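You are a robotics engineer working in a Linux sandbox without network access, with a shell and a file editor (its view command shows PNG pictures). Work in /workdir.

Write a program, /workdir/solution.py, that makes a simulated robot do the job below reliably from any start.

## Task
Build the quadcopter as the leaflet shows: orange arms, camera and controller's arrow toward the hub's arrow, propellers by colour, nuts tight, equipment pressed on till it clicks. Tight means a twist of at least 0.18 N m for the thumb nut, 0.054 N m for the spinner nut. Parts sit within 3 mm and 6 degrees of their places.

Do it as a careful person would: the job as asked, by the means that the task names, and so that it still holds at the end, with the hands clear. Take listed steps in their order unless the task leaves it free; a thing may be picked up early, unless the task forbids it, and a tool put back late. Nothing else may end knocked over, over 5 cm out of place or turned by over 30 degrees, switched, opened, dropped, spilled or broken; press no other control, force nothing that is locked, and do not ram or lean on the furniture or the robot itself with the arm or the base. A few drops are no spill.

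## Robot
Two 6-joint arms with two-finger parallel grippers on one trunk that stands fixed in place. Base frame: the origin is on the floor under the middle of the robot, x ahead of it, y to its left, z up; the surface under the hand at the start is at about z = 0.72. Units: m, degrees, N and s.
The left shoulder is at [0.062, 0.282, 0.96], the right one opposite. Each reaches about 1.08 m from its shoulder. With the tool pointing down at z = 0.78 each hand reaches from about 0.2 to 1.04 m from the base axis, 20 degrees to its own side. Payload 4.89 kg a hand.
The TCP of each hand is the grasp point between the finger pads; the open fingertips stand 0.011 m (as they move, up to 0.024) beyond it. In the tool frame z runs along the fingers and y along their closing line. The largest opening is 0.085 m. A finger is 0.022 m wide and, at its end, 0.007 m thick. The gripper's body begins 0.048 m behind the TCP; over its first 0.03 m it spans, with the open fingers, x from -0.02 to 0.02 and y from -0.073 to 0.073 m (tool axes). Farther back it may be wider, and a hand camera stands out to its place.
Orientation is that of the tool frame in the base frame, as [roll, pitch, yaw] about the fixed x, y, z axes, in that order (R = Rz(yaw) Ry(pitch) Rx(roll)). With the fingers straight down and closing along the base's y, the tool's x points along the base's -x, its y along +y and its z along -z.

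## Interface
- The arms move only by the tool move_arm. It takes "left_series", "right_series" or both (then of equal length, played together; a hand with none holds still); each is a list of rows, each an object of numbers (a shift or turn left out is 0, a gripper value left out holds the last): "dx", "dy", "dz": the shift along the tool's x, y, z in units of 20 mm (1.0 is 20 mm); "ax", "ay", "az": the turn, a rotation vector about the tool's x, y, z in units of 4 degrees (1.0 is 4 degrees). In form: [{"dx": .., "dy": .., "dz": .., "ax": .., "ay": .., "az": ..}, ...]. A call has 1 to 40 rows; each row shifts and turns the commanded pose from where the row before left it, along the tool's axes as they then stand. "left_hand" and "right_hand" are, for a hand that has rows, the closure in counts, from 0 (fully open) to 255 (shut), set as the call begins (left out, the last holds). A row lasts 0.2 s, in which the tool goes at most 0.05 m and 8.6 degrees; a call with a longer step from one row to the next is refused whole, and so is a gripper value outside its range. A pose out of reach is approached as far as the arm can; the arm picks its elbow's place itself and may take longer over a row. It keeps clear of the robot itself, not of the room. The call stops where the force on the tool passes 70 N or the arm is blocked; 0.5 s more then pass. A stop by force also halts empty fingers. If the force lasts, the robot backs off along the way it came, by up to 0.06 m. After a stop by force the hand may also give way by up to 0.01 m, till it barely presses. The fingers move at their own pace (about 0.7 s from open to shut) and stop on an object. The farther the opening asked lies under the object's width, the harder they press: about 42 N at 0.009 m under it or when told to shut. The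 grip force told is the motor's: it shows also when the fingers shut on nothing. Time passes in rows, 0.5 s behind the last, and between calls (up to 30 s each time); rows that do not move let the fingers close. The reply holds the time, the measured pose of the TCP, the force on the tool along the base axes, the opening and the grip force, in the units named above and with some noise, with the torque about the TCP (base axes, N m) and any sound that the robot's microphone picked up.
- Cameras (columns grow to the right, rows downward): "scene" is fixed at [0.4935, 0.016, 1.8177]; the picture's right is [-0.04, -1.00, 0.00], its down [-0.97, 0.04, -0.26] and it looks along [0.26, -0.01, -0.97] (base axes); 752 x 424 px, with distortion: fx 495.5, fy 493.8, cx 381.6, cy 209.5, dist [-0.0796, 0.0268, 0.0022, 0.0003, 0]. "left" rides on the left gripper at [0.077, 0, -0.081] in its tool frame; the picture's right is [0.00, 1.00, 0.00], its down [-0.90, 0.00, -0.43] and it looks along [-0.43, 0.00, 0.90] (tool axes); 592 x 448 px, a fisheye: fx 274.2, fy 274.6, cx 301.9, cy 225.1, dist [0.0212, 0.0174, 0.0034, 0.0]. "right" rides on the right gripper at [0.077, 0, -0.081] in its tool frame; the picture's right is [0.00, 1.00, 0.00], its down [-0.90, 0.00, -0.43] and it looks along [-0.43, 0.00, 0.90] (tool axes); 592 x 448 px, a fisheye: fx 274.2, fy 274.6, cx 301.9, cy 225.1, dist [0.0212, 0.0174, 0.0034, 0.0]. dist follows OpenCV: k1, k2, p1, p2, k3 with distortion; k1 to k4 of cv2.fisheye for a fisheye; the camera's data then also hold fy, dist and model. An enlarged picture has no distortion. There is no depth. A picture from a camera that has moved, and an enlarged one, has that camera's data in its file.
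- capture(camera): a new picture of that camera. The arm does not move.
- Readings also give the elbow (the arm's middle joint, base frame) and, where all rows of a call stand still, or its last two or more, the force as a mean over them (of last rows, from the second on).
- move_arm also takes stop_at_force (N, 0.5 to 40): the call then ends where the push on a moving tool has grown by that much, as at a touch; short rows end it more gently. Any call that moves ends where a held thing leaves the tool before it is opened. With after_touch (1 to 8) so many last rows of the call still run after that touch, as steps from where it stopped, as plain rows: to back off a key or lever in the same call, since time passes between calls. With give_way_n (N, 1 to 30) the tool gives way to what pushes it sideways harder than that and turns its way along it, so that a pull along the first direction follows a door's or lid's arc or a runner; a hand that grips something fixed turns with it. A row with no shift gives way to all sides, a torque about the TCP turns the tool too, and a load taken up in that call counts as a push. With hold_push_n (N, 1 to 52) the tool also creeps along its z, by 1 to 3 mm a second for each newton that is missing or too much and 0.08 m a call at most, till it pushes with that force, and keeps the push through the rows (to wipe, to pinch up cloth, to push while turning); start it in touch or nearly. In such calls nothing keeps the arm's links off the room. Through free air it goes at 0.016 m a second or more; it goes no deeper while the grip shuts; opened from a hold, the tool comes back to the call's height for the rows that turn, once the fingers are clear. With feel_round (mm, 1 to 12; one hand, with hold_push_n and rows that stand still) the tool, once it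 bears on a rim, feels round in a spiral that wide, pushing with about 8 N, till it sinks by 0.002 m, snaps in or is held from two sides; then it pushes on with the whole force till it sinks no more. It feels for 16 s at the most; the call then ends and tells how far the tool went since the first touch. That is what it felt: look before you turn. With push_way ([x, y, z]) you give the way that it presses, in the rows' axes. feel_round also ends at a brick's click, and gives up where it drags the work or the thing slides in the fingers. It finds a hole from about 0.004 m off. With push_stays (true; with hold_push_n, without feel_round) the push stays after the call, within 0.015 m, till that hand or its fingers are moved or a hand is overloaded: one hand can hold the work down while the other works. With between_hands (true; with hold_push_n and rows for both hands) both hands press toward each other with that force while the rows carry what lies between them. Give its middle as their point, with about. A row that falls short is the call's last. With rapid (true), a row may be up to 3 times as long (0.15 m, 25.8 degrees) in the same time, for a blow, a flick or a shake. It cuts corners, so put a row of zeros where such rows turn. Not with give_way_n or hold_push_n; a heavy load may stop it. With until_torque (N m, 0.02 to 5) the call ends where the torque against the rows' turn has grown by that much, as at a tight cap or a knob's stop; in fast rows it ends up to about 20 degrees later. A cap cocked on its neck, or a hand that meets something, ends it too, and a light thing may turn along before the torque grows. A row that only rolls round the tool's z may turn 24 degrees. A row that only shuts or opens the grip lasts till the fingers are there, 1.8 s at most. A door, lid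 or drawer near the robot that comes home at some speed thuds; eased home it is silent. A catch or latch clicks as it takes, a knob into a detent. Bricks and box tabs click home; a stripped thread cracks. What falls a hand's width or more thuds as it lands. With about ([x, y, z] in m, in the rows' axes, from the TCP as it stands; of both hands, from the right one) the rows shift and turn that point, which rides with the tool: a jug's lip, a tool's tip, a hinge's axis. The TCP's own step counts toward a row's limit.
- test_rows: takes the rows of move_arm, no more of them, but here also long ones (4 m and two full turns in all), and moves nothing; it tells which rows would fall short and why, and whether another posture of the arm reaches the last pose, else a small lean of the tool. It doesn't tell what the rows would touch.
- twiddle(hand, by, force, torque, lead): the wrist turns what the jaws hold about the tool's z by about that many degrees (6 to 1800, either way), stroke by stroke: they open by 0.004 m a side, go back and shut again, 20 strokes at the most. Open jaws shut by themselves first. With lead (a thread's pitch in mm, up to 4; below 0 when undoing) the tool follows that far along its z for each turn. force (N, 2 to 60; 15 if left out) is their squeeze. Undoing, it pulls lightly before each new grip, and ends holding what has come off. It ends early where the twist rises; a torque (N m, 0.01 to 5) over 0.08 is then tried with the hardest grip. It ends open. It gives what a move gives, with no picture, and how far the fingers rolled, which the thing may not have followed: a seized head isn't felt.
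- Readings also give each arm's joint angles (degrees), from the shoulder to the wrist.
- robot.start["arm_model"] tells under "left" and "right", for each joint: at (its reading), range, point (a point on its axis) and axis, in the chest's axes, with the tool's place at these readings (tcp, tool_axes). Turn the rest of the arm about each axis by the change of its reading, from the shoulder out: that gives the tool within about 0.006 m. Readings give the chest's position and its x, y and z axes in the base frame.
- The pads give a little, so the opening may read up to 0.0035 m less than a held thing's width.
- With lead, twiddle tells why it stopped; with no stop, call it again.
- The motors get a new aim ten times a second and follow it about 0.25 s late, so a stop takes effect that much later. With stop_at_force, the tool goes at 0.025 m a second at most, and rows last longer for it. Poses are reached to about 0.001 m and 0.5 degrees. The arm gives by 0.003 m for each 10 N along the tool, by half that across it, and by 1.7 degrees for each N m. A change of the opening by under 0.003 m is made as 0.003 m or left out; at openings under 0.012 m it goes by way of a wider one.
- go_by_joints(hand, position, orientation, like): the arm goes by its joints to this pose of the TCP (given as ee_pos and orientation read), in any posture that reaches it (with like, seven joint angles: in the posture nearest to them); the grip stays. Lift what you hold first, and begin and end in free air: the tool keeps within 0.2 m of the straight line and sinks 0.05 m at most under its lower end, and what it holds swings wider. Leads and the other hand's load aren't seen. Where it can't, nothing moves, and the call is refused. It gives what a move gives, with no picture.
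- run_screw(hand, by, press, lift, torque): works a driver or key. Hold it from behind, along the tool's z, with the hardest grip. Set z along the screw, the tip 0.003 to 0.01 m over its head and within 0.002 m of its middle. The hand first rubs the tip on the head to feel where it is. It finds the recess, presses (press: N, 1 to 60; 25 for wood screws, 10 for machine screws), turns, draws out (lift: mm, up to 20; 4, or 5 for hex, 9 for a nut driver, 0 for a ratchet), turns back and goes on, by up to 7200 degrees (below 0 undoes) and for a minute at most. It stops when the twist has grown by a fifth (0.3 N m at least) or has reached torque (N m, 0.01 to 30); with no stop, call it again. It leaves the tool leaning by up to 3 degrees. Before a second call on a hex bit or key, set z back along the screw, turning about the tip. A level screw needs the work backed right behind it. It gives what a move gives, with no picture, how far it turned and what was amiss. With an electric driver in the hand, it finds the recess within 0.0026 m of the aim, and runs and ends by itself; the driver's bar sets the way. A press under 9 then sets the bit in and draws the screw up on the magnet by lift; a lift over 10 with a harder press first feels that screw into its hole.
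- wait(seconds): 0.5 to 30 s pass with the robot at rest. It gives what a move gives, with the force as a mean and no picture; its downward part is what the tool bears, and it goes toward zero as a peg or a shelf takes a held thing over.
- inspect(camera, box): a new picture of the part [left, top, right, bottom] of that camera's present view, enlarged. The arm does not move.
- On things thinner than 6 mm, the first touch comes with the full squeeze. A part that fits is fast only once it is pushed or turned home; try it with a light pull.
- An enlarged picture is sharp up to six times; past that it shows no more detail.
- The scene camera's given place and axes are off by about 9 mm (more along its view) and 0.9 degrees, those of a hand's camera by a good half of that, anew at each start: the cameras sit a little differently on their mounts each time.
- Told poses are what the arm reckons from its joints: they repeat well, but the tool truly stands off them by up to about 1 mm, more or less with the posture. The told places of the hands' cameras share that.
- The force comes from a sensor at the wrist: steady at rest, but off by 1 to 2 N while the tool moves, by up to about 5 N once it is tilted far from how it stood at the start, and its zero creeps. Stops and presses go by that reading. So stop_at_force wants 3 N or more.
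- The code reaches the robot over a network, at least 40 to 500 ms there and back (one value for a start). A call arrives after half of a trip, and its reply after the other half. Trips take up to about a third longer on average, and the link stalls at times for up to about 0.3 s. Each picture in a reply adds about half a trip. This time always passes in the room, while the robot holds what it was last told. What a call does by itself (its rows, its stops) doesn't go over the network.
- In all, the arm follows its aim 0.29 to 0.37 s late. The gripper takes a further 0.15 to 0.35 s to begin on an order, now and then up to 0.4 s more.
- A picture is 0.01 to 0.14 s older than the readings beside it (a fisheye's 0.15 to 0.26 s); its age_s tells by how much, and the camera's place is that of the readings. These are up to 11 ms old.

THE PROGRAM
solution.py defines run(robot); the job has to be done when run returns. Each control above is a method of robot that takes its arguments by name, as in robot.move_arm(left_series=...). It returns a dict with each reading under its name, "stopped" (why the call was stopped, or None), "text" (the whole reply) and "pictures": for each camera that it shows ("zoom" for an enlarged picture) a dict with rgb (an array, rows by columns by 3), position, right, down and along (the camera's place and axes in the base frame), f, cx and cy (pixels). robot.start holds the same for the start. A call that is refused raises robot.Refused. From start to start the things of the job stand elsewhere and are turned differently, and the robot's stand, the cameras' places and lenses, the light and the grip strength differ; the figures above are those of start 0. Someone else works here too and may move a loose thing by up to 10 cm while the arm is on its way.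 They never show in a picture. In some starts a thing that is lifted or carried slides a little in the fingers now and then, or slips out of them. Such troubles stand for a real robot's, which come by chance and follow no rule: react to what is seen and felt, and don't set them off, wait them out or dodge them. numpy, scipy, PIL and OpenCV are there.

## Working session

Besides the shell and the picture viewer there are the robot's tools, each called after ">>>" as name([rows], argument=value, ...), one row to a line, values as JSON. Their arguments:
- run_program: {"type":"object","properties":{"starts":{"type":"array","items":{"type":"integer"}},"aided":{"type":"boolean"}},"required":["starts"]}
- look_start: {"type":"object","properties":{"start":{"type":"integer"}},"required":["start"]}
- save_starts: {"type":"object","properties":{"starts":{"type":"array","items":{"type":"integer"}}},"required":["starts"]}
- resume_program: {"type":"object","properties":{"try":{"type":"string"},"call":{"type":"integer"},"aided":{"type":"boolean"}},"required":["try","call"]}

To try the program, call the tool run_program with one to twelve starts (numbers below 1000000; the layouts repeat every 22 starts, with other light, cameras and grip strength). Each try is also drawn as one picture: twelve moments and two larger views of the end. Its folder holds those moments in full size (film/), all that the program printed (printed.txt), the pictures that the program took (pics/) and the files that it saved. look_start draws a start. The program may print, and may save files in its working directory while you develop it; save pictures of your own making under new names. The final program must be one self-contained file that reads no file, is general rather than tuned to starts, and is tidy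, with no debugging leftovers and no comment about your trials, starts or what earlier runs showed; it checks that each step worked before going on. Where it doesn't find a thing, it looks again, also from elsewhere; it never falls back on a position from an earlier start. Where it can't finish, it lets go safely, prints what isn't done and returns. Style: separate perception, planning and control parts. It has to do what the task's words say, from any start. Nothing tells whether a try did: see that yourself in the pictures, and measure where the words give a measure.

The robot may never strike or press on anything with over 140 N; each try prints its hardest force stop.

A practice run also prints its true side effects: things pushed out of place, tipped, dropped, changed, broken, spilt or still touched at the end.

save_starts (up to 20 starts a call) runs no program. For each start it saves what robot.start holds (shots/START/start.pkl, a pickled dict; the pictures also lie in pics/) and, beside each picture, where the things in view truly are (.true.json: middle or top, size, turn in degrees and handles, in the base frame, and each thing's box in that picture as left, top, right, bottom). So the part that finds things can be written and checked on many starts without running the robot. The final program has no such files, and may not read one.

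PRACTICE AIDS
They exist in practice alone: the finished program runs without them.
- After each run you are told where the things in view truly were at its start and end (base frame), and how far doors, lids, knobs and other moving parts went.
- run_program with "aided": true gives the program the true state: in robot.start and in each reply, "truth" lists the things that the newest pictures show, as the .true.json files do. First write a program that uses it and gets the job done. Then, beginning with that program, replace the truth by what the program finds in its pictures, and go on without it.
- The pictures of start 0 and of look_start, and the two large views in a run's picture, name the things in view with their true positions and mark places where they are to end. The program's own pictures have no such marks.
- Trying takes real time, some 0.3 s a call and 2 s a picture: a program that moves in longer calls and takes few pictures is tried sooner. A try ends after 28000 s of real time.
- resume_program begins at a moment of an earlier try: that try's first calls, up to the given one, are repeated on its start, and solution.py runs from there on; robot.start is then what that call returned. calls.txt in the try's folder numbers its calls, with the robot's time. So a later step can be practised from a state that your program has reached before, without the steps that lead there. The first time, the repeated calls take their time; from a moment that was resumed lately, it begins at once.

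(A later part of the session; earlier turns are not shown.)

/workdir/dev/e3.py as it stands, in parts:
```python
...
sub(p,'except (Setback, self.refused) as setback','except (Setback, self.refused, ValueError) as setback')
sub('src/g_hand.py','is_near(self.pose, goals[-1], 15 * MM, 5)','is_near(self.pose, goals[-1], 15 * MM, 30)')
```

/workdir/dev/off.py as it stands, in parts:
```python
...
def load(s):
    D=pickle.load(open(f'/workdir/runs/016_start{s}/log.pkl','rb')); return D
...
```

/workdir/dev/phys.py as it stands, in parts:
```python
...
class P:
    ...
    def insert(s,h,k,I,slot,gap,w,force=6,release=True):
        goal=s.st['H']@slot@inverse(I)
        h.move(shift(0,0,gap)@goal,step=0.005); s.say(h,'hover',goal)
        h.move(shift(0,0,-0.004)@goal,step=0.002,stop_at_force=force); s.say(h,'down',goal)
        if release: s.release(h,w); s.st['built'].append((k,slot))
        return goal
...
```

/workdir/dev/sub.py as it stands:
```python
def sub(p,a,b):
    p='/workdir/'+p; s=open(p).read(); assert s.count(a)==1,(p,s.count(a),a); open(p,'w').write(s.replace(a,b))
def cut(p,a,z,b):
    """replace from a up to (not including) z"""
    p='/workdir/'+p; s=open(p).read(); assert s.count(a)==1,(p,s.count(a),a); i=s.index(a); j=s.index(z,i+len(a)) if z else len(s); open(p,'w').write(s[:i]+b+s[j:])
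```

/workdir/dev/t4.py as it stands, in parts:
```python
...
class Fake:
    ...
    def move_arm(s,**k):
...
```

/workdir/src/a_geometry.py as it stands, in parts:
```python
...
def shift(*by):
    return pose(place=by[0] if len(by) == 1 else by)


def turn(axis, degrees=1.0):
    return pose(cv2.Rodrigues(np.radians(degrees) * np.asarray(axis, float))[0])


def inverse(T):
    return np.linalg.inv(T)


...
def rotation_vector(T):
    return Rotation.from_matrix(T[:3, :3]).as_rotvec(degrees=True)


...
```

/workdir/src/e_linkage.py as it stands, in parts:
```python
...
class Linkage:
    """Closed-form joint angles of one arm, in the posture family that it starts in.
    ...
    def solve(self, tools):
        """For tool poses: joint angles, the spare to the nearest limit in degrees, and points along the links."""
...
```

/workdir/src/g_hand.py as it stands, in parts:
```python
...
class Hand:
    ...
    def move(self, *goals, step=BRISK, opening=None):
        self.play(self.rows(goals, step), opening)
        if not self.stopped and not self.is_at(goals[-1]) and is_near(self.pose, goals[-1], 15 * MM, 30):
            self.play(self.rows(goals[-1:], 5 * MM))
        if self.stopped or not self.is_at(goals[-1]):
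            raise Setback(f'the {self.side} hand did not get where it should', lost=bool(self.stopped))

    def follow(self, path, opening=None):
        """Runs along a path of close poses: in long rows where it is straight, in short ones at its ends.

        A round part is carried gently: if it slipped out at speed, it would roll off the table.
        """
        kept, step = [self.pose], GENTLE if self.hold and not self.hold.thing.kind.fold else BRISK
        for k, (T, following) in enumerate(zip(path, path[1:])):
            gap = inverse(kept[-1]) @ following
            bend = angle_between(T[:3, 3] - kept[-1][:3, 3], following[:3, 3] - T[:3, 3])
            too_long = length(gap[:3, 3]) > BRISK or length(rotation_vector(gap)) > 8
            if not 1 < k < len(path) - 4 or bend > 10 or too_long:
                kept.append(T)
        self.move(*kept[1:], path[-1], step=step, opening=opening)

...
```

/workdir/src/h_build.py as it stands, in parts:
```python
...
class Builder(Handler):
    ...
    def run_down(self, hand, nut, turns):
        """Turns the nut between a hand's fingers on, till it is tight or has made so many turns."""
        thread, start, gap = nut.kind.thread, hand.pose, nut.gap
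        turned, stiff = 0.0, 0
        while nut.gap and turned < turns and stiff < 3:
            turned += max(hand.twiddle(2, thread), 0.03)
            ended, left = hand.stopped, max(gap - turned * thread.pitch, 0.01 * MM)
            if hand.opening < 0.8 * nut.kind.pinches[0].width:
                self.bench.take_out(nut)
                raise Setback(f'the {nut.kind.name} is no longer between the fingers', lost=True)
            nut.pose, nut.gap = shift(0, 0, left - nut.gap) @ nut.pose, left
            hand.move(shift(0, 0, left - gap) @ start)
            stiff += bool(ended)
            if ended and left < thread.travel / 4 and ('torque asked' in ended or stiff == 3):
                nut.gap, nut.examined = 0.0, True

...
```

```bash
cd /workdir; sed -n 1,477p src/h_build.py
```

```text
# ======================================================================================
# Control: looking, and moving parts about
# ======================================================================================

SURVEY = ((0.50, 0.33, 0), (0.74, 0.36, 0), (0.82, 0.36, 22), (0.76, 0.10, 8), (0.52, 0.08, 0))


class Handler:
    """Works with one hand at a time, while the other waits at its home.

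    lost: the bench has to be looked over anew.  misses: how often a part was sought in vain in the present step.
    """

    def __init__(self, robot):
        self.hands, self.refused = {side: Hand(robot, side) for side in SIDES}, robot.Refused
        self.linkages = {side: hand.linkage for side, hand in self.hands.items()}
        self.bench, self.site, self.lost, self.surveys, self.misses, self.bad_grips = Bench(), None, True, 0, 0, []
        for hand, other in itertools.permutations(self.hands.values()):
            hand.linkage.keep_off = np.vstack([other.linkage.solve(other.home)[2][0], other.home[:3, 3]])

    def terrain(self, *without):
        return Terrain(self.bench, self.bench.bodies(*without))

    def travel(self, hand, goal, opening=None):
        """Takes a hand, with what it holds, round all obstacles to a pose."""
        terrain, wide = self.terrain(hand.hold and hand.hold.thing), max(hand.opening, opening or 0)
        load = carry(hand.hold.pose, load_points(hand.hold.thing.kind)) if hand.hold else np.zeros((0, 3))
        for stops in ([hand.pose, goal], [hand.pose, shift(0.1, -0.3 * hand.home[1, 3], -0.05) @ hand.home, goal]):
            paths = [plan_path(hand.linkage, terrain, A, B, wide, load) for A, B in zip(stops, stops[1:])]
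            if all(path is not None for path in paths):
                return hand.follow(np.concatenate(paths), opening)
        raise Setback(f'there is no free way for the {hand.side} hand')

    def park(self, hand):
        if hand.is_at(hand.home):
            return
        if hand.pose[2, 3] > 0.95 and self.bench.leaflet is None:
            hand.move(hand.home, opening=WIDEST)
        else:
            self.travel(hand, hand.home, WIDEST)

    def other(self, hand):
        return next(other for other in self.hands.values() if other is not hand)

    def engage(self, side):
        """The hand that is to work, once the other is out of its way."""
        self.park(self.other(self.hands[side]))
        return self.hands[side]

    def survey(self):
        """Looks the whole table over with both hands' cameras, from other places each time."""
        offset = np.array([-0.02, 0.04, -0.02]) * (self.surveys % 3)
        self.surveys += 1
        views = {side: [] for side in SIDES}
        for side, sign in zip(SIDES, (1, -1)):
            hand = self.engage(side)
            self.park(hand)
            for x, y, lean in SURVEY:
                hand.move(shift(([x, y, 1.0] + offset) * [1, sign, 1]) @ turn(Y, -lean) @ DOWN, opening=WIDEST)
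                views[side].append(hand.look_round())
            hand.move(hand.home)
        if not self.bench.take_stock(sum(views.values(), [])):
            raise Setback('the leaflet or the build is not to be seen', lost=True)
        fresh = [side for side in SIDES if self.hands[side].mount is CAMERA_MOUNT]
        for side in fresh:
            self.calibrate(self.engage(side))
            for view in views[side]:
                view.camera = view.tool @ self.hands[side].mount
        if fresh:
            self.bench.take_stock(sum(views.values(), []))
        self.lost = False

    def calibrate(self, hand):
        """Finds where a hand's camera truly sits, by looking at the hub from several sides."""
        hub = next((thing for thing in self.bench.loose if thing.kind is HUB), None)
        if hub is None:
            raise Setback('the hub is not to be seen', lost=True)
        views = []
        for tool in varied_views(hand.linkage, self.terrain(), hub.middle, 0.21, hand.joints, 5, turning=0.8)[0]:
            self.travel(hand, tool, WIDEST)
            views.append(hand.look_at(hub.middle, 75 * MM))
        mount, T, fit = fit_mount(views, HUB.shape, hub.pose) if len(views) > 2 else (None, None, 0)
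        if fit < 0.45:
            raise Setback(f'the {hand.side} camera does not show the hub as it should', lost=True)
        hand.mount, hub.pose = mount, T

    def look_closely(self, point, radius, count=2):
        """Enlarged pictures of a place from different sides, by the hand that gets there best."""
        terrain = self.terrain()
        above = np.r_[point[:2], TABLE + terrain.near[cell_of(point)] + 2 * MM]
        plans = {side: varied_views(hand.linkage, terrain, above, 0.15 + radius / 2, hand.joints, count, turning=0)
                 for side, hand in self.hands.items()}
        hand, views = self.engage(min(plans, key=lambda side: plans[side][1])), []
        for tool in plans[hand.side][0]:
            self.travel(hand, tool, WIDEST)
            views.append(hand.look_at(point, radius))
        return views

    def examine(self, thing):
        views = self.look_closely(thing.middle, thing.kind.shape.radius + 15 * MM, 3 if thing.astray else 2)
        if views:
            self.bench.study(views, thing)

    def plan(self, thing, goals, costs, seating=False, askew=False):
        """A transfer of a part to one of the goals, unlike those that have failed; or None."""
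        if not thing.step and is_roofed(thing, [part.body for part in self.bench.built]):
            return None
        terrain = self.terrain(thing)
        options = (transfer for transfer in transfers(thing, goals, costs, self.linkages, terrain, seating, askew)
                   if not any(is_near(transfer.tool_for(thing.pose), tool, 6 * MM, 20) for tool in self.bad_grips))
        homes = {side: hand.home for side, hand in self.hands.items()}
        return first_workable(thing, options, self.linkages, terrain, homes)

    def plan_grip(self, thing):
        """A way to take hold of a part of the build where it sits; or None."""
        return self.plan(thing, thing.pose[None], np.zeros(1), seating=True)

    @staticmethod
    def gaps(thing, others):
        """How far some parts are from a part, seen from above."""
        distances = distance_to(footprint(*thing.body))
        return np.array([distances[cell_of(carry(other.pose, other.kind.shape.wire))].min() for other in others])

    def neighbours(self, thing, reach):
        """The other loose parts within a reach of a part, the nearest first."""
        others = [other for other in self.bench.loose if other is not thing]
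        gaps = self.gaps(thing, others)
        return [others[k] for k in np.argsort(gaps) if gaps[k] < reach]

    def size_up(self, thing):
        """Makes sure how a part and those close to it lie."""
        for other in self.neighbours(thing, 30 * MM) + [thing]:
            if not other.examined:
                self.examine(other)
        if not thing.examined:
            self.misses += 1
            raise Setback(f'the {thing.kind.name} is not where it was seen', lost=True)

    def reach_for(self, thing, transfer):
        """Brings a hand's open fingers round a part.  Gives the hand, and the pose that it was to reach."""
        hand, kind = self.engage(transfer.side), thing.kind
        self.travel(hand, backed(transfer.tool_for(thing.pose), LOOK_BACK), transfer.opening)
        view = hand.look_at(thing.middle, kind.shape.radius + 8 * MM)
        slack = (2 * MM, 2 * MM, 0.05 * MM, 0.05, 0.05, 2)
        T, fit = track([view], kind.shape, thing.pose, slack, self.bench.bodies(thing), 4 * MM, 3)
        if fit < SEEN:
            raise Setback(f'the {kind.name} is not where it was seen')
        thing.pose, tool = T, transfer.tool_for(T)
        hand.move(backed(tool, 35 * MM), step=GENTLE)
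        if hand.feel(tool, step=5 * MM, force=6) > 2.5 * MM:
            self.bad_grips.append(tool)
            hand.back_off()
            raise Setback(f'the fingers met something on their way to the {kind.name}')
        return hand, tool

    def take(self, thing, transfer):
        """Picks a part up.  Gives the hand that holds it."""
        thing.examined = False
        hand, tool = self.reach_for(thing, transfer)
        missed = (inverse(tool) @ hand.pose)[:3, 3] * [1, 0, 1]
        hand.set_fingers(0)
        hold = Hold(thing, shift(-missed) @ inverse(transfer.grip), max(transfer.width, hand.opening))
        widest = transfer.opening if transfer.skew else transfer.width + 2 * MM
        gripped = transfer.width - 4.5 * MM < hand.opening < widest
        if not (gripped and self.sight_grip(hand, hold, abs(transfer.skew) * MM)):
            self.bad_grips.append(tool)
            hand.set_fingers(transfer.opening)
            hand.back_off()
            raise Setback(f'the fingers did not close on the {thing.kind.name} as they should')
        hand.hold = hold
        hand.move(shift(0, 0, LIFT) @ hand.pose, step=10 * MM)
        return hand

    def sight_grip(self, hand, hold, reach):
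        """Corrects the pose of a part in the fingers before it is lifted.  Tells whether it is seen there.

        reach: how far the closing jaws may have pushed it along themselves.
        """
        shape, T, others = hold.thing.kind.shape, hand.pose @ hold.pose, self.bench.bodies(hold.thing)
        view = hand.look_at(carry(T, shape.middle), shape.radius + 8 * MM + reach / 2)
        pushed = [shift(by * np.cross(hand.pose[:3, 1], Z)) @ T for by in np.arange(-reach, reach + MM, MM)]
        T = hunt([view], shape, T, np.array(pushed), others, MM)[0]
        T, fit = track([view], shape, T, (2 * MM, 2 * MM, 0.3 * MM, 0.7, 0.7, 2), others, 2.5 * MM, 4)
        hold.pose = inverse(hand.pose) @ T
        return fit > SEEN

    def sight_held(self, hand, view):
        """Corrects the pose of a carried part by a picture.  Tells whether it still sits well in the fingers."""
        hold, down = hand.hold, -hand.pose[2, :3]
        pads = hand.pose @ shift(0, 0, tip_reach(hold.width) - 5 * MM) @ turn(Y, bearing([down[2], down[0]]))
        found, fit = track_held(view, hold.thing.kind.shape, hand.pose @ hold.pose, pads, self.bench.bodies(hold.thing))
        if fit > SEEN:
            hold.pose = inverse(hand.pose) @ found
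        return fit > 2 * SEEN

    def set_down(self, hand, goal, height=LIFT):
        """Carries a held part to a height over its goal on the table, and feels its way down."""
        hold, shape = hand.hold, hand.hold.thing.kind.shape
        self.travel(hand, shift(0, 0, height) @ goal @ inverse(hold.pose))
        self.sight_held(hand, hand.look_at(carry(goal, shape.middle) + height * Z, shape.radius + 8 * MM))
        tool = goal @ inverse(hold.pose)
        hand.move(shift(0, 0, height - 5 * MM) @ tool)
        if hand.feel(shift(0, 0, 10 * MM) @ tool, step=5 * MM, force=6) > 3 * MM or hand.lower(tool) > 9 * MM:
            self.bench.leftovers[footprint(shape, goal)] = LIFT
            raise Setback(f'something lies where the {hold.thing.kind.name} was to be put', lost=True)
        hold.thing.pose, hold.thing.astray = goal, False
        hand.release()
        hand.back_off()

    def resting_goals(self, thing, rests, facing=None):
        occupied = self.bench.leftovers + heights_of(self.bench.bodies(thing) + [(whole_shape(), self.site)]) > 0
        return resting_goals(thing, rests, occupied, self.bench.table, self.site[:3, 3], facing)

    def relocate(self, thing, rests, facing, askew=False):
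        """Moves a part to a free spot, where it is to lie in one of some ways.  Tells whether that can be done."""
        goals, costs = self.resting_goals(thing, rests, facing)
        transfer = len(goals) and self.plan(thing, goals, costs, askew=askew)
        if transfer:
            self.set_down(self.take(thing, transfer), transfer.goal)
        return bool(transfer)

    def slide_build(self, stray):
        """Draws the build away from a part that has fallen too near to it.  Tells whether that can be done."""
        built, terrain = self.bench.built, self.terrain(*self.bench.built)
        handles = [thing for thing in built if thing.kind in (ORANGE_ARM, BLACK_ARM)] or built
        grips = [(handle, transfer) for handle in handles if (transfer := self.plan_grip(handle))]
        shifts = slides(built, stray, self.terrain(stray, *built), self.bench.table)
        for by, (handle, transfer) in itertools.product(shifts[:20], grips):
            tools = np.array([shift(share * by) @ transfer.tool_for(handle.pose) for share in np.linspace(0, 1, 15)])
            spare = terrain.postures(self.linkages[transfer.side], np.vstack([tools, backed(tools, LOOK_BACK)]))[1]
            if spare.min() > 1 and terrain.room(tools, transfer.opening).min() > 0:
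                break
        else:
            return False
        stray.examined, self.lost = False, True
        hand = self.reach_for(handle, transfer)[0]
        hand.set_fingers(0)
        start = hand.pose
        hand.feel(shift(by) @ start, step=5 * MM, force=12)
        moved = shift((hand.pose - start)[:3, 3] * [1, 1, 0])
        self.bench.correct(built, moved)
        hand.set_fingers(transfer.opening)
        hand.back_off()
        self.site, self.lost = moved @ self.site, False
        return True

    def stage(self, thing, facing=None, make_room=True):
        """Moves a part to where it is easier to take: upright if that can be, else more so, else as it lies.

        A part on its back or its edge that cannot be stood up is tipped over; it then has to be sought anew.
        """
        self.size_up(thing)
        rests = thing.kind.rests
        better = [rest for rest in rests[1:] if tilt_of(rest) < tilt_of(thing.pose) - 15]
        same = min(rests, key=lambda rest: abs(tilt_of(rest) - tilt_of(thing.pose)))
        if self.relocate(thing, rests[:1], facing) or self.relocate(thing, better, facing):
            return
        overturned = tilt_of(thing.pose) > (60 if thing.kind.flat else 165) and not thing.astray
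        if overturned and self.relocate(thing, thing.kind.tipping, facing):
            thing.astray = True
            return
        if self.relocate(thing, [same], facing, askew=True):
            return
        if self.bench.built and self.gaps(thing, self.bench.built).min() < 50 * MM and self.slide_build(thing):
            return
        near = self.neighbours(thing, 60 * MM)
        if not (make_room and near):
            raise Setback(f'there is no way to take the {thing.kind.name}', lost=True)
        self.stage(near[0], make_room=False)

    def put_away(self, hand):
        """Sets a held part down on a free spot, turning it as little as can be; with none, where it was taken."""
        thing, T = hand.hold.thing, hand.pose @ hand.hold.pose
        rests = [rest @ twin for rest in thing.kind.rests for twin in thing.kind.twins()]
        rest = min(rests, key=lambda rest: angle_between(rest[2, :3], T[2, :3]))
        goals, costs = self.resting_goals(thing, [rest])
        goals, costs = np.vstack([goals, [thing.pose]]), np.r_[costs, 90]
        tools, terrain = goals @ inverse(hand.hold.pose), self.terrain(thing)
        joints, spare = terrain.postures(hand.linkage, tools)
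        costs = costs + strain(joints, spare) + abs(joints - hand.joints).max(1) / 60 + lean_cost(tools)
        best = (costs + 100 * (spare < 3)).argmin()
        self.set_down(hand, goals[best], max(HIGH - tools[best, 2, 3], LIFT))


# ======================================================================================
# Control: the building steps
# ======================================================================================

PIN_PLAY = 2.5


class Builder(Handler):
    """Does the leaflet's steps.  hub_lag: how far the thumb nut has dragged the hub round between the arms."""

    def __init__(self, robot):
        super().__init__(robot)
        self.hub_lag = 0.0

    def choose(self, kind):
        """The loose part of a kind that is to go on next: one that lies astray, else the nearest."""
        things = [thing for thing in self.bench.loose if thing.kind is kind]
        if not things:
            self.misses += 1
            raise Setback(f'no {kind.name} is to be seen', lost=True)
        middle = np.zeros(3) if self.site is None else self.site[:3, 3]
        return min(things, key=lambda thing: (not thing.astray, length(thing.middle - middle)))

    def suits_both_hands(self, site):
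        """Whether either hand could hold the deck at a site while the other turns the thumb nut."""
        bodies = [(step.kind.shape, site @ step.on_hub) for step in STEPS if step.number < 3]
        terrain = Terrain(self.bench, bodies + [(LEAFLET, self.bench.leaflet)])
        deck, on_nut = site @ shift(0, 0, 29 * MM), shift(site[:3, 3] + 68 * MM * Z) @ DOWN
        return all(plan_steadying(deck, on_nut, worker.linkage, helper.linkage, helper.home, terrain)
                   for worker, helper in itertools.permutations(self.hands.values()))

    def clear_site(self):
        """Chooses where to build, and takes away what lies there."""
        hub = self.choose(HUB)
        others = [thing for thing in self.bench.loose if thing is not hub]
        if self.site is None:
            fixed = (self.bench.leftovers > 0) | footprint(LEAFLET, self.bench.leaflet)
            sites = rank_sites(fixed, others, self.bench.table, self.linkages)
            self.site = next(filter(self.suits_both_hands, sites[:12]), sites[0])
        distances = distance_to(footprint(whole_shape(), self.site))
        for _ in range(3 * len(others)):
            in_way = [thing for thing in self.bench.loose if thing is not hub
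                      and distances[footprint(*thing.body)].min() < 22 * MM]
            if not in_way:
                break
            self.stage(in_way[0])

    def fetch(self, step):
        """Takes up a step's part so that it can be put on.  Gives the hand, and the seat in the carrier's frame."""
        thing, twins = self.choose(step.kind), step.seat @ np.array(step.kind.twins())
        for _ in range(5):
            self.size_up(thing)
            frame = self.bench.part(step.carrier).pose if step.carrier else self.site
            transfer = not thing.astray and self.plan(thing, frame @ twins, np.zeros(len(twins)), seating=True)
            if transfer:
                return self.take(thing, transfer), inverse(frame) @ transfer.goal
            self.stage(thing, bearing((frame @ step.seat)[:3, 0]))
        raise Setback(f'there is no way to put the {step.kind.name} on', lost=True)

    def place_hub(self, step):
        self.clear_site()
        hand, _ = self.fetch(step)
        hub = hand.hold.thing
        self.set_down(hand, self.site)
        self.size_up(hub)
        if not is_near(hub.pose, self.site, 10 * MM, 8):
            raise Setback('the hub does not stand where it was put')
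        self.bench.build_in(hub, step)

    def put_on(self, step):
        """Puts a step's part on its seat, makes it fast and lets go."""
        hand, seat = self.fetch(step)
        kind, thing = step.kind, hand.hold.thing
        self.seat(hand, step, seat)
        thing.gap = kind.thread.travel if kind.thread else 0.0
        thing.pose = shift(0, 0, thing.gap) @ self.bench.part(step.carrier).pose @ seat
        if kind.snaps:
            self.snap_on(hand)
            thing.examined = True
        elif not kind.thread:
            hand.release()
        self.bench.build_in(thing, step)
        hand.hold, self.lost = None, True
        if kind.thread:
            self.hub_lag = PIN_PLAY if kind is THUMB_NUT else 0.0
            self.run_down(hand, thing, 1)
            self.tighten(hand, thing)
        self.leave(hand, thing)

    def leave(self, hand, thing):
        """Draws the hand off a part that it has put on, and looks whether that and the build are in place."""
        hand.back_off()
        hand.set_fingers(WIDEST)
        views = [hand.look_at(thing.middle, max(thing.kind.shape.radius, 35 * MM) + 15 * MM)]
        self.lost = not self.bench.sight_anchors(views, thing.step, [thing.body], 5 * MM)
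        thing.examined |= not self.lost and self.bench.sits(views, thing)

    def confirm(self, thing):
        """Takes a second look at a part that was not seen to sit in its place."""
        views = self.look_closely(thing.middle, max(thing.kind.shape.radius, 35 * MM) + 20 * MM)
        if not self.bench.sight_anchors(views, thing.step, [thing.body], 8 * MM):
            raise Setback('the build is not where it was', lost=True)
        thing.examined = self.bench.sits(views, thing)
        if not thing.examined:
            self.bench.take_out(thing)
            raise Setback(f'the {thing.kind.name} does not sit in its place', lost=True)

    def aim(self, hand, step, seat, gap, reach):
        """Looks at the held part and its seat from a gap above it.  Gives the tool's pose with the part seated."""
        hold, carrier = hand.hold, self.bench.part(step.carrier)
        focus = step.kind.shape.middle * Z
        centres = [carry(hand.pose @ hold.pose, focus), carry(carrier.pose @ seat, focus)]
        view = hand.look_at(centres, step.kind.focus + gap / 3)
        firm = self.sight_held(hand, view)
        if not self.bench.sight_anchors([view], step, [(step.kind.shape, hand.pose @ hold.pose)], reach):
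            raise Setback('the build is not where it was', lost=True)
        if not firm:
            raise Setback(f'the {step.kind.name} sits badly in the fingers')
        return carrier.pose @ seat @ inverse(hold.pose)

    def seat(self, hand, step, seat):
        """Lowers the held part till it rests on its seat, its catches or its thread."""
        kind, carrier = step.kind, self.bench.part(step.carrier)
        self.travel(hand, shift(0, 0, kind.hover + LIFT) @ carrier.pose @ seat @ inverse(hand.hold.pose))
        tool = self.aim(hand, step, seat, kind.hover + LIFT, 10 * MM)
        for offset in (0 * X, X, -X, 0.8 * Y, -0.8 * Y):
            hand.feel(shift(0, 0, kind.hover + 4 * MM) @ tool, step=5 * MM, force=6)
            tool = self.aim(hand, step, seat, kind.hover, 2.5 * MM) @ shift(offset * MM)
            hand.move(shift(0, 0, kind.hover) @ tool)
            if hand.lower(tool) - kind.touch < (1.6 * MM if kind.snaps else 2.5 * MM):
                return
            hand.move(shift(0, 0, kind.hover) @ hand.pose, step=5 * MM)
        raise Setback(f'the {kind.name} does not go onto its seat')

    def snap_on(self, hand):
        """Presses a part home: in the grip, else with the shut fingertips.  Without a click, a light pull tells."""
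        hold, clicked = hand.hold, hand.press(26)
        start, opening = hand.pose, hold.width + RELEASE_OPENING
        hand.release()
        if clicked:
            return
        top = carry(hold.thing.pose, hold.thing.kind.shape.points)[:, 2].max()
        over = shift(0, 0, top + tip_reach(0) - start[2, 3]) @ start
        hand.move(shift(0, 0, 12 * MM) @ over, step=10 * MM)
        hand.set_fingers(0)
        hand.lower(over)
        clicked = hand.press(45)
        hand.move(shift(0, 0, 12 * MM) @ over, step=10 * MM)
        hand.set_fingers(opening)
        if clicked:
            return
        hand.move(start, step=5 * MM)
        hand.set_fingers(0)
        if hand.feel(shift(0, 0, 5 * MM) @ start, MM, 3.5) < MM:
            hand.hold = hold
            raise Setback(f'the {hold.thing.kind.name} does not click home')
        hand.set_fingers(opening)

    @contextlib.contextmanager
    def deck_held(self, worker, nut):
        """Has the other hand hold the deck, so that the build does not turn along with the thumb nut.

        The nut drags the hub to the end of its play between the arms; the hand turns it back to the middle.
        """
        helper, deck = self.other(worker), self.bench.part(nut.step.carrier)
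        plan = nut.kind is THUMB_NUT and len(self.bad_grips) < 4 and plan_steadying(
            deck.pose, worker.pose, worker.linkage, helper.linkage, helper.home, self.terrain(deck, nut))
        if not plan:
            yield
            return
        grip, on_nut = plan
        self.bad_grips.append(deck.pose @ grip)
        worker.move(worker.pose @ turn(Z, rotation_vector(inverse(worker.pose) @ on_nut)[2] / 2), on_nut)
        try:
            self.travel(helper, backed(deck.pose @ grip, LOOK_BACK), DECK_WIDTH + SPARE_OPENING)
            view = helper.look_at(carry(deck.pose @ grip, 40 * MM * Z), 55 * MM)
            if not self.bench.sight_anchors([view], nut.step, [nut.body, worker.body], 3 * MM):
                raise Setback('the build is not where it was', lost=True)
            helper.move(backed(deck.pose @ grip, 30 * MM), step=GENTLE)
            if helper.feel(deck.pose @ grip, step=5 * MM, force=6) > 2.5 * MM:
                raise Setback('the fingers met something on their way to the deck', lost=True)
            helper.set_fingers(0)
            back, self.hub_lag = about(deck.pose[:3, 3], turn(Z, self.hub_lag)), 0.0
            helper.move(back @ helper.pose, step=2 * MM)
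            self.bench.correct([deck], back)
            yield
        finally:
            helper.set_fingers(DECK_WIDTH + SPARE_OPENING)
            helper.back_off()
            self.park(helper)
```

```bash
cd /workdir; cat solution.py | head -30; cat runs/033*/printed.txt | head -30; python3 - <<'E'
import pickle,glob,numpy as np
s=pickle.load(open(sorted(glob.glob('shots/*/start.pkl'))[0],'rb'))
for side in ('left','right'):
    m=s['arm_model'][side]
    print(m.keys() if isinstance(m,dict) else type(m))
    js=m['joints'] if 'joints' in m else None
    print(js[-1], m['tool_axes'])
E
sed -n 200,210p runs/030_start91/calls.txt | cut -c1-200
```

```text
def run(robot):
    def show(r):
        print({k:r[k] for k in ('time','right_ee_pos','right_orientation','right_joint angles','left_ee_pos','left_orientation','right_width','stopped')})
    show(robot.start); print(robot.start['text'][:900])
    for _ in range(2):
        r=robot.move_arm(right_series=[{},{},{}]); show(r)
    print(r['text'][:600])
{'time': 619.9, 'right_ee_pos': [0.4718, -0.0198, 0.7832], 'right_orientation': [-179.5, 0.9, 58.2], 'right_joint angles': [30.7, 29.9, 0.0, 110.3, 139.2, 90.0, 152.5], 'left_ee_pos': [0.4687, 0.0712, 0.7624], 'left_orientation': [179.7, 44.4, 91.0], 'right_width': 0.0384, 'stopped': None}
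time: 619.9
left_ee_pos: [0.4687, 0.0712, 0.7624]
left_orientation: [179.7, 44.4, 91.0]
left_ft_force: [1.5, 1.2, -1.5]
left_mean force: [1.29, 1.23, -1.55]
left_ft_torque: [-0.29, 0.13, -0.13]
left_width: 0.048
left_grasp_force: 33.2
left_joint angles: [6.3, 35.3, 0.0, 133.4, 176.2, 46.1, -79.6]
left_elbow: [0.304, 0.3861, 1.3071]
right_ee_pos: [0.4718, -0.0198, 0.7832]
right_orientation: [-179.5, 0.9, 58.2]
right_ft_force: [0.1, 0.5, -0.1]
right_mean force: [-0.09, 0.28, -0.18]
right_ft_torque: [-0.09, 0.02, -0.01]
right_width: 0.0384
right_grasp_force: 0.0
right_joint angles: [30.7, 29.9, 0.0, 110.3, 139.2, 90.0, 152.5]
right_elbow: [0.2389, -0.3061, 1.3279]
chest position: [0.0, -0.0002, 0.9601]
chest axes: [[1.0, 0.0, 0.0], [0.0, 1.0, 0.0], [0.0, 0.0, 1.0]]
fingers rolled: 720.0
strokes: 5
{'time': 621.2, 'right_ee_pos': [0.4718, -0.0198, 0.7832], 'right_orientation': [-179.5, 0.9, 58.2], 'right_joint angles': [30.7, 29.9, 0.0, 110.3, 139.2, 90.0, 152.5], 'left_ee_pos': [0.4687, 0.0712, 0.7624], 'left_orientation': [179.7, 44.4, 91.0], 'right_width': 0.0384, 'stopped': None}
{'time': 622.5, 'right_ee_pos': [0.4718, -0.0198, 0.7832], 'right_orientation': [-179.5, 0.9, 58.2], 'right_joint angles': [30.7, 29.9, 0.0, 110.3, 139.2, 90.0, 152.5], 'left_ee_pos': [0.4687, 0.0712, 0.7624], 'left_orientation': [179.7, 44.4, 91.0], 'right_width': 0.0384, 'stopped': None}
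time: 622.5
left_ee_pos: [0.4687, 0.0712, 0.7624]
left_orientation: [179.7, 44.4, 91.0]
left_ft_force: [1.2, 1.0, -1.6]
dict_keys(['at', 'range', 'point', 'axis', 'slides', 'tcp', 'tool_axes'])
200 568.5 s inspect
201 570.4 s move_arm
202 572.9 s move_arm
203 574.8 s move_arm
204 576.3 s move_arm
205 619.9 s twiddle
206 621.4 s move_arm
207 623.4 s move_arm
208 625.7 s move_arm
209 632.8 s move_arm
210 634.7 s move_armTraceback (most recent call last):
  File "<stdin>", line 7, in <module>
TypeError: 'NoneType' object is not subscriptable
```

```bash
cd /workdir; python3 - <<'E'
import pickle,glob,numpy as np
s=pickle.load(open(sorted(glob.glob('shots/*/start.pkl'))[0],'rb'))
for side in ('left','right'):
    m=s['arm_model'][side]
    print(m['axis'][-1], m['range'][-1], m['tool_axes'])
E
sed -n 190,206p runs/030_start91/calls.txt | cut -c1-100; grep -n "def plan_steadying" -A32 src/f_plan.py
cat > solution.py <<'E'
def run(robot):
    def show(r):
        print({k:r[k] for k in ('time','right_ee_pos','right_orientation','right_joint angles','right_width','stopped')})
    show(robot.start)
    r=robot.move_arm(right_series=[{'az':2}]*15+[{},{}]); show(r); print(r['text'][-400:])
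    r=robot.move_arm(right_series=[{'az':-2}]*15+[{},{}]); show(r); print(r['text'][-400:])
E
```

```text
[-0.0004, 0.0009, 1.0] [-175.0, 175.0] [[-1.0, -0.0012, -0.0004], [-0.0012, 1.0, -0.0009], [0.0004, -0.0009, -1.0]]
[0.0006, 0.0004, -1.0] [-175.0, 175.0] [[-1.0, 0.0013, -0.0006], [0.0013, 1.0, 0.0004], [0.0006, 0.0004, -1.0]]
190 499.0 s move_arm
191 499.1 s inspect
192 501.8 s move_arm
193 501.9 s inspect
194 503.6 s move_arm
195 505.7 s move_arm
196 557.4 s twiddle
197 558.7 s move_arm
198 561.2 s move_arm
199 568.4 s move_arm
200 568.5 s inspect
201 570.4 s move_arm
202 572.9 s move_arm
203 574.8 s move_arm
204 576.3 s move_arm
205 619.9 s twiddle
206 621.4 s move_arm
431:def plan_steadying(deck, on_nut, worker, helper, home, terrain):
432-    """The helper's grip in the deck's frame, and the worker's pose on the nut that leaves room for it; or None.
433-
434-    worker and helper are the arms' linkages.  The terrain holds all but the deck and the nut.
435-    """
436-    from_tips = OVER @ shift(0, 0, -tip_reach(DECK_WIDTH))
437-    grips = [turn(Z, end) @ shift(76 * MM, 0, -MM) @ turn(Y, lean) @ turn(Z, roll) @ from_tips
438-             for end in (0, 180) for lean, roll in ((30, 0), (38, 0), (45, 0), (50, 180), (58, 180))]
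439-    opening, now, options = DECK_WIDTH + SPARE_OPENING, worker.solve(on_nut)[0][0, 5], []
440-    for grip in grips:
441-        tools = np.array([backed(deck @ grip, by) for by in (0, LOOK_BACK)])
442-        joints, spare = terrain.postures(helper, tools)
443-        path = plan_path(helper, terrain, home, tools[1], opening) if spare.min() > 3 else None
444-        if path is None or terrain.room(tools, opening, DECK_WIDTH).min() < 0:
445-            continue
446-        there, on_way = arm_balls(helper, tools, opening), arm_balls(helper, path[::3], WIDEST)
447-        for roll in range(-180, 181, 30):
448-            sweep = np.array([on_nut @ turn(Z, roll + extra) for extra in SWEEP])
449-            turned, free = terrain.postures(worker, sweep)
450-            if free.min() > 2 and abs(abs(turned[:, 5].mean() - now) - abs(roll)) < 5:
451-                gap = min(gap_between(there, arm_balls(worker, sweep, 35 * MM)),
452-                          gap_between(on_way, arm_balls(worker, sweep[3:4], 35 * MM)) - 10 * MM)
453-                cost = strain(joints, spare).max() + strain(turned, free).max() + abs(roll) / 200
454-                if gap > 8 * MM:
455-                    options.append((cost - min(gap, 35 * MM) / (5 * MM), grip, sweep[3]))
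456-    return min(options, key=lambda option: option[0])[1:] if options else None
```

>>> resume_program(try="030_start91", call=205)

```text
start 91: the program ran to its end; ended at 626 s after 2 calls; force stops 0; side effects: quad deck is still touched; picture: runs/034_start91/film.png
truly, at the start (base frame, m): quadcopter hub middle [0.785, -0.181, 0.743], turned 85.0 degrees; motor arm middle [0.663, -0.134, 0.748], turned 104.0 degrees; motor arm middle [0.656, 0.149, 0.755], turned -157.0 degrees; motor arm middle [0.679, 0.094, 0.755], turned -157.0 degrees; motor arm middle [0.632, 0.204, 0.755], turned -157.0 degrees; top deck middle [0.876, 0.24, 0.736], turned 9.0 degrees; small propeller middle [0.673, -0.335, 0.725], turned 32.0 degrees; small propeller middle [0.697, -0.458, 0.725], turned 4.0 degrees; small propeller middle [0.691, -0.42, 0.725], turned 0.0 degrees; small propeller middle [0.643, -0.552, 0.725], turned 19.0 degrees; thumb nut middle [0.826, 0.021, 0.726], turned 6.0 degrees; flight controller middle [0.878, -0.365, 0.727], turned 72.0 degrees; small battery middle [0.865, -0.302, 0.731], turned -111.0 degrees; nose camera middle [0.953, -0.471, 0.731], turned 173.0 degrees; snap canopy middle [0.884, -0.587, 0.734], turned -61.0 degrees; compass mast middle [0.814, -0.464, 0.734], turned 49.0 degrees
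truly, at the end (base frame, m): quadcopter hub middle [0.471, -0.02, 0.743], turned 0.0 degrees; motor arm middle [0.526, -0.076, 0.755], turned -46.0 degrees; motor arm middle [0.415, -0.075, 0.755], turned -135.0 degrees; motor arm middle [0.415, 0.035, 0.755], turned 136.0 degrees; motor arm middle [0.526, 0.035, 0.755], turned 46.0 degrees; top deck middle [0.471, -0.014, 0.757], turned 1.0 degrees; small propeller middle [0.673, -0.335, 0.725], turned 32.0 degrees; small propeller middle [0.697, -0.458, 0.725], turned 4.0 degrees; small propeller middle [0.691, -0.42, 0.725], turned 0.0 degrees; small propeller middle [0.643, -0.552, 0.725], turned 19.0 degrees; thumb nut middle [0.471, -0.02, 0.761], turned 25.0 degrees; flight controller middle [0.878, -0.365, 0.727], turned 72.0 degrees; small battery middle [0.865, -0.302, 0.731], turned -111.0 degrees; nose camera middle [0.953, -0.471, 0.731], turned 173.0 degrees; snap canopy middle [0.884, -0.587, 0.734], turned -61.0 degrees; compass mast middle [0.814, -0.464, 0.734], turned 49.0 degrees
{'time': 619.9, 'right_ee_pos': [0.4718, -0.0198, 0.7832], 'right_orientation': [-179.5, 0.9, 58.2], 'right_joint angles': [30.7, 29.9, 0.0, 110.3, 139.2, 90.0, 152.5], 'right_width': 0.0384, 'stopped': None}
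{'time': 621.4, 'right_ee_pos': [0.4728, -0.0221, 0.7836], 'right_orientation': [-179.7, 0.9, 35.0], 'right_joint angles': [30.3, 29.8, 0.0, 110.6, 139.5, 89.8, 175.4], 'right_width': 0.0384, 'stopped': None}
 [30.3, 29.8, 0.0, 110.6, 139.5, 89.8, 175.4]
right_elbow: [0.2391, -0.3069, 1.3291]
right hand out of reach, approached as far as the arm can: row 4 (row 4: joint 6 at its end (1 is at the shoulder); short by 0.002 m and 9.0 degrees)
right joints allow a turn about the tool's z of: [0.0, -350.0]
chest position: [0.0, -0.0002, 0.9601]
chest axes: [[1.0, 0.0, 0.0], [0.0, 1.0, 0.0], [0.0, 0.0, 1.0]]
{'time': 625.5, 'right_ee_pos': [0.4728, -0.0218, 0.7834], 'right_orientation': [-179.2, -0.5, 155.1], 'right_joint angles': [30.5, 29.9, 0.0, 110.5, 139.4, 90.0, 55.4], 'right_width': 0.0384, 'stopped': None}
, 0.6, -0.2]
right_mean force: [0.18, 0.52, -0.24]
right_ft_torque: [-0.1, -0.01, 0.0]
right_width: 0.0384
right_grasp_force: 0.0
right_joint angles: [30.5, 29.9, 0.0, 110.5, 139.4, 90.0, 55.4]
right_elbow: [0.2391, -0.3069, 1.3291]
right joints allow a turn about the tool's z of: [120.0, -230.0]
chest position: [0.0, -0.0002, 0.9601]
chest axes: [[1.0, 0.0, 0.0], [0.0, 1.0, 0.0], [0.0, 0.0, 1.0]]
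```

```bash
cd /workdir; cat src/e_linkage.py; grep -n "SWEEP" src/*.py
```

```text
# ======================================================================================
# Planning: arm postures
# ======================================================================================

DOWN = pose(np.diag([-1.0, 1.0, -1.0]))
SIDES = ('left', 'right')


def spin(vectors, axis, angles):
    """Turns vectors about a unit axis by angles in radians."""
    c, s = np.cos(angles)[..., None], np.sin(angles)[..., None]
    return vectors * c + np.cross(axis, vectors) * s + (vectors * axis).sum(-1, keepdims=True) * axis * (1 - c)


def angle_round(axis, a, b):
    """The turn about a unit axis, in radians, that takes a toward b."""
    flat = (a * b).sum(-1) - (a * axis).sum(-1) * (b * axis).sum(-1)
    return np.arctan2((np.cross(a, b) * axis).sum(-1), flat)


class Linkage:
    """Closed-form joint angles of one arm, in the posture family that it starts in.

    keep_off holds points of the other arm as that waits.
    """

    def __init__(self, start, side):
        model, used = start['arm_model'][side], [0, 1, 3, 4, 5, 6]
        chest = pose(np.array(start['chest axes']).T, start['chest position'])
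        self.zero, self.limits = np.array(model['at'])[used], np.array(model['range'])[used]
        self.points = carry(chest, np.array(model['point'])[used])
        self.axes = unit(np.array(model['axis'])[used] @ chest[:3, :3].T)
        self.tool = chest @ pose(np.array(model['tool_axes']).T, model['tcp'])
        self.wrist = self.points[4] + self.axes[4] * ((self.points[5] - self.points[4]) @ self.axes[4])
        self.keep_off = ()

    def solve(self, tools):
        """For tool poses: joint angles, the spare to the nearest limit in degrees, and points along the links."""
        moves = np.asarray(tools).reshape(-1, 4, 4) @ np.linalg.inv(self.tool)
        R, base, up, n = moves[:, :3, :3], self.points[0], self.axes[0], self.axes[1]
        wrist = R @ self.wrist + moves[:, :3, 3] - base
        ahead = unit(np.cross(n, up) * (np.cross(n, up) @ (self.wrist - base)))
        reach = np.linalg.norm(np.cross(wrist, up), axis=1)
        aside = (self.wrist - base) @ n
        q1 = angle_round(up, n * aside + ahead * np.sqrt(np.maximum(reach ** 2 - aside ** 2, 1e-9))[:, None], wrist)
        wrist, roll = spin(wrist, up, -q1) + base, spin(R @ self.axes[5], up, -q1)
        yaw = unit(np.cross(n, roll)) * np.sign(np.cross(n, self.axes[5]) @ self.axes[4])
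        pitch = angle_round(n, self.axes[4], yaw)
        q5 = angle_round(self.axes[4], self.axes[5], spin(roll, n, -pitch))
        mark = spin(spin(spin(R @ self.tool[:3, 0], up, -q1), n, -pitch), self.axes[4], -q5)
        q6 = angle_round(self.axes[5], self.tool[:3, 0], mark)

        def flat(v):
            return v - (v @ n)[..., None] * n

        upper, fore = flat(self.points[2] - self.points[1]), flat(self.points[3] - self.points[2])
        fourth = wrist - spin(self.wrist - self.points[3], n, pitch)
        span = flat(fourth - self.points[1])
        cosine = ((span ** 2).sum(1) - upper @ upper - fore @ fore) / (2 * length(upper) * length(fore))
        bent = angle_round(n, upper, fore)
        q3 = np.sign(bent) * np.arccos(np.clip(cosine, -1, 1)) - bent
        q2 = angle_round(n, upper + spin(fore, n, q3), span)
        signs = np.sign(self.axes[2:4] @ n)
        q = self.zero + np.degrees(np.stack([q1, q2, q3 * signs[0], (pitch - q2 - q3) * signs[1], q5, q6], 1))
        middle = self.limits.mean(1)
        q = middle + wrap(q - middle)
        spare = np.minimum(q - self.limits[:, 0], self.limits[:, 1] - q) - [0, 0, 18, 0, 0, 0]
        spare[:, 4] = 70 - abs(abs(q[:, 4]) - 90)
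        elbow = self.points[1] + spin(self.points[2] - self.points[1], n, q2)
        knee = wrist - spin(self.wrist - self.points[4], n, pitch)
        links = np.stack([elbow, (elbow + fourth) / 2, fourth, knee, wrist], 1)
        return q, spare.min(1), spin(links - base, up, q1[:, None]) + base
src/f_plan.py:415:DECK_WIDTH, SWEEP = 48 * MM, range(-90, 91, 30)
src/f_plan.py:448:            sweep = np.array([on_nut @ turn(Z, roll + extra) for extra in SWEEP])
```

```bash
cd /workdir; python3 - <<'E'
import sys; sys.path.insert(0,'dev')
from sub import sub
sub('src/g_hand.py','''    def follow(self, path, opening=None):''','''    def roll_to(self, goal):
        """Rolls about the fingers to a pose, by the way round that the wrist's limits allow."""
        way = np.sign(self.linkage.axes[5] @ self.linkage.tool[:3, 2])
        self.move(self.pose @ turn(Z, way * (self.linkage.solve(goal)[0][0, 5] - self.joints[5]) / 2), goal)

    def follow(self, path, opening=None):''')
sub('src/h_build.py','''            hand.move(shift(0, 0, left - gap) @ start)''','''            hand.roll_to(shift(0, 0, left - gap) @ start)''')
sub('src/h_build.py','''        worker.move(worker.pose @ turn(Z, rotation_vector(inverse(worker.pose) @ on_nut)[2] / 2), on_nut)''','''        worker.roll_to(on_nut)''')
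E
python3 dev/lint.py | grep -v "unused local" | tail -3; cat src/*.py > solution.py
cat > /tmp/t.py <<'E'
import pickle,glob,numpy as np,sys
sys.path.insert(0,'/workdir')
import solution as S
s=pickle.load(open(sorted(glob.glob('/workdir/shots/*/start.pkl'))[0],'rb'))
for side in S.SIDES:
    L=S.Linkage(s,side); way=np.sign(L.axes[5]@L.tool[:3,2])
    T=S.shift(0.5,0,0.78)@S.DOWN
    q=L.solve(T)[0][0,5]; q2=L.solve(T@S.turn(S.Z,way*40))[0][0,5]
    print(side,way,q,q2-q)
E
python3 /tmp/t.py; cd dev; timeout 170 python3 t4.py 5 2>&1 | tail -8
```

```text
unused members []
foreign attrs Refused T accumulate all any append argmax argmin as_matrix as_rotvec astype at capture choice copy default_rng det equations get inspect inv items join max mean min move_arm neighbors norm outer partition permutation query ravel remove repeat reshape round simplices sort splitlines start startswith sum transpose uniform values x
2737 lines; over 120: 0 max 120
left -1.0 30.94300239591138 39.99580914311707
right 1.0 30.949985961077033 40.000633760998966
5 site [ 0.61 -0.04] -90 built 20 takes 26 cpu 53 sim 1919
```

```bash
cd /workdir; rm -f dev/log.txt; cat src/*.py > solution.py; cp solution.py dev/sol_v3.py; python3 -c "import solution"; md5sum solution.py
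```

```text
0dc69d153431c35ad1ed92d670c6ad3c  solution.py
```

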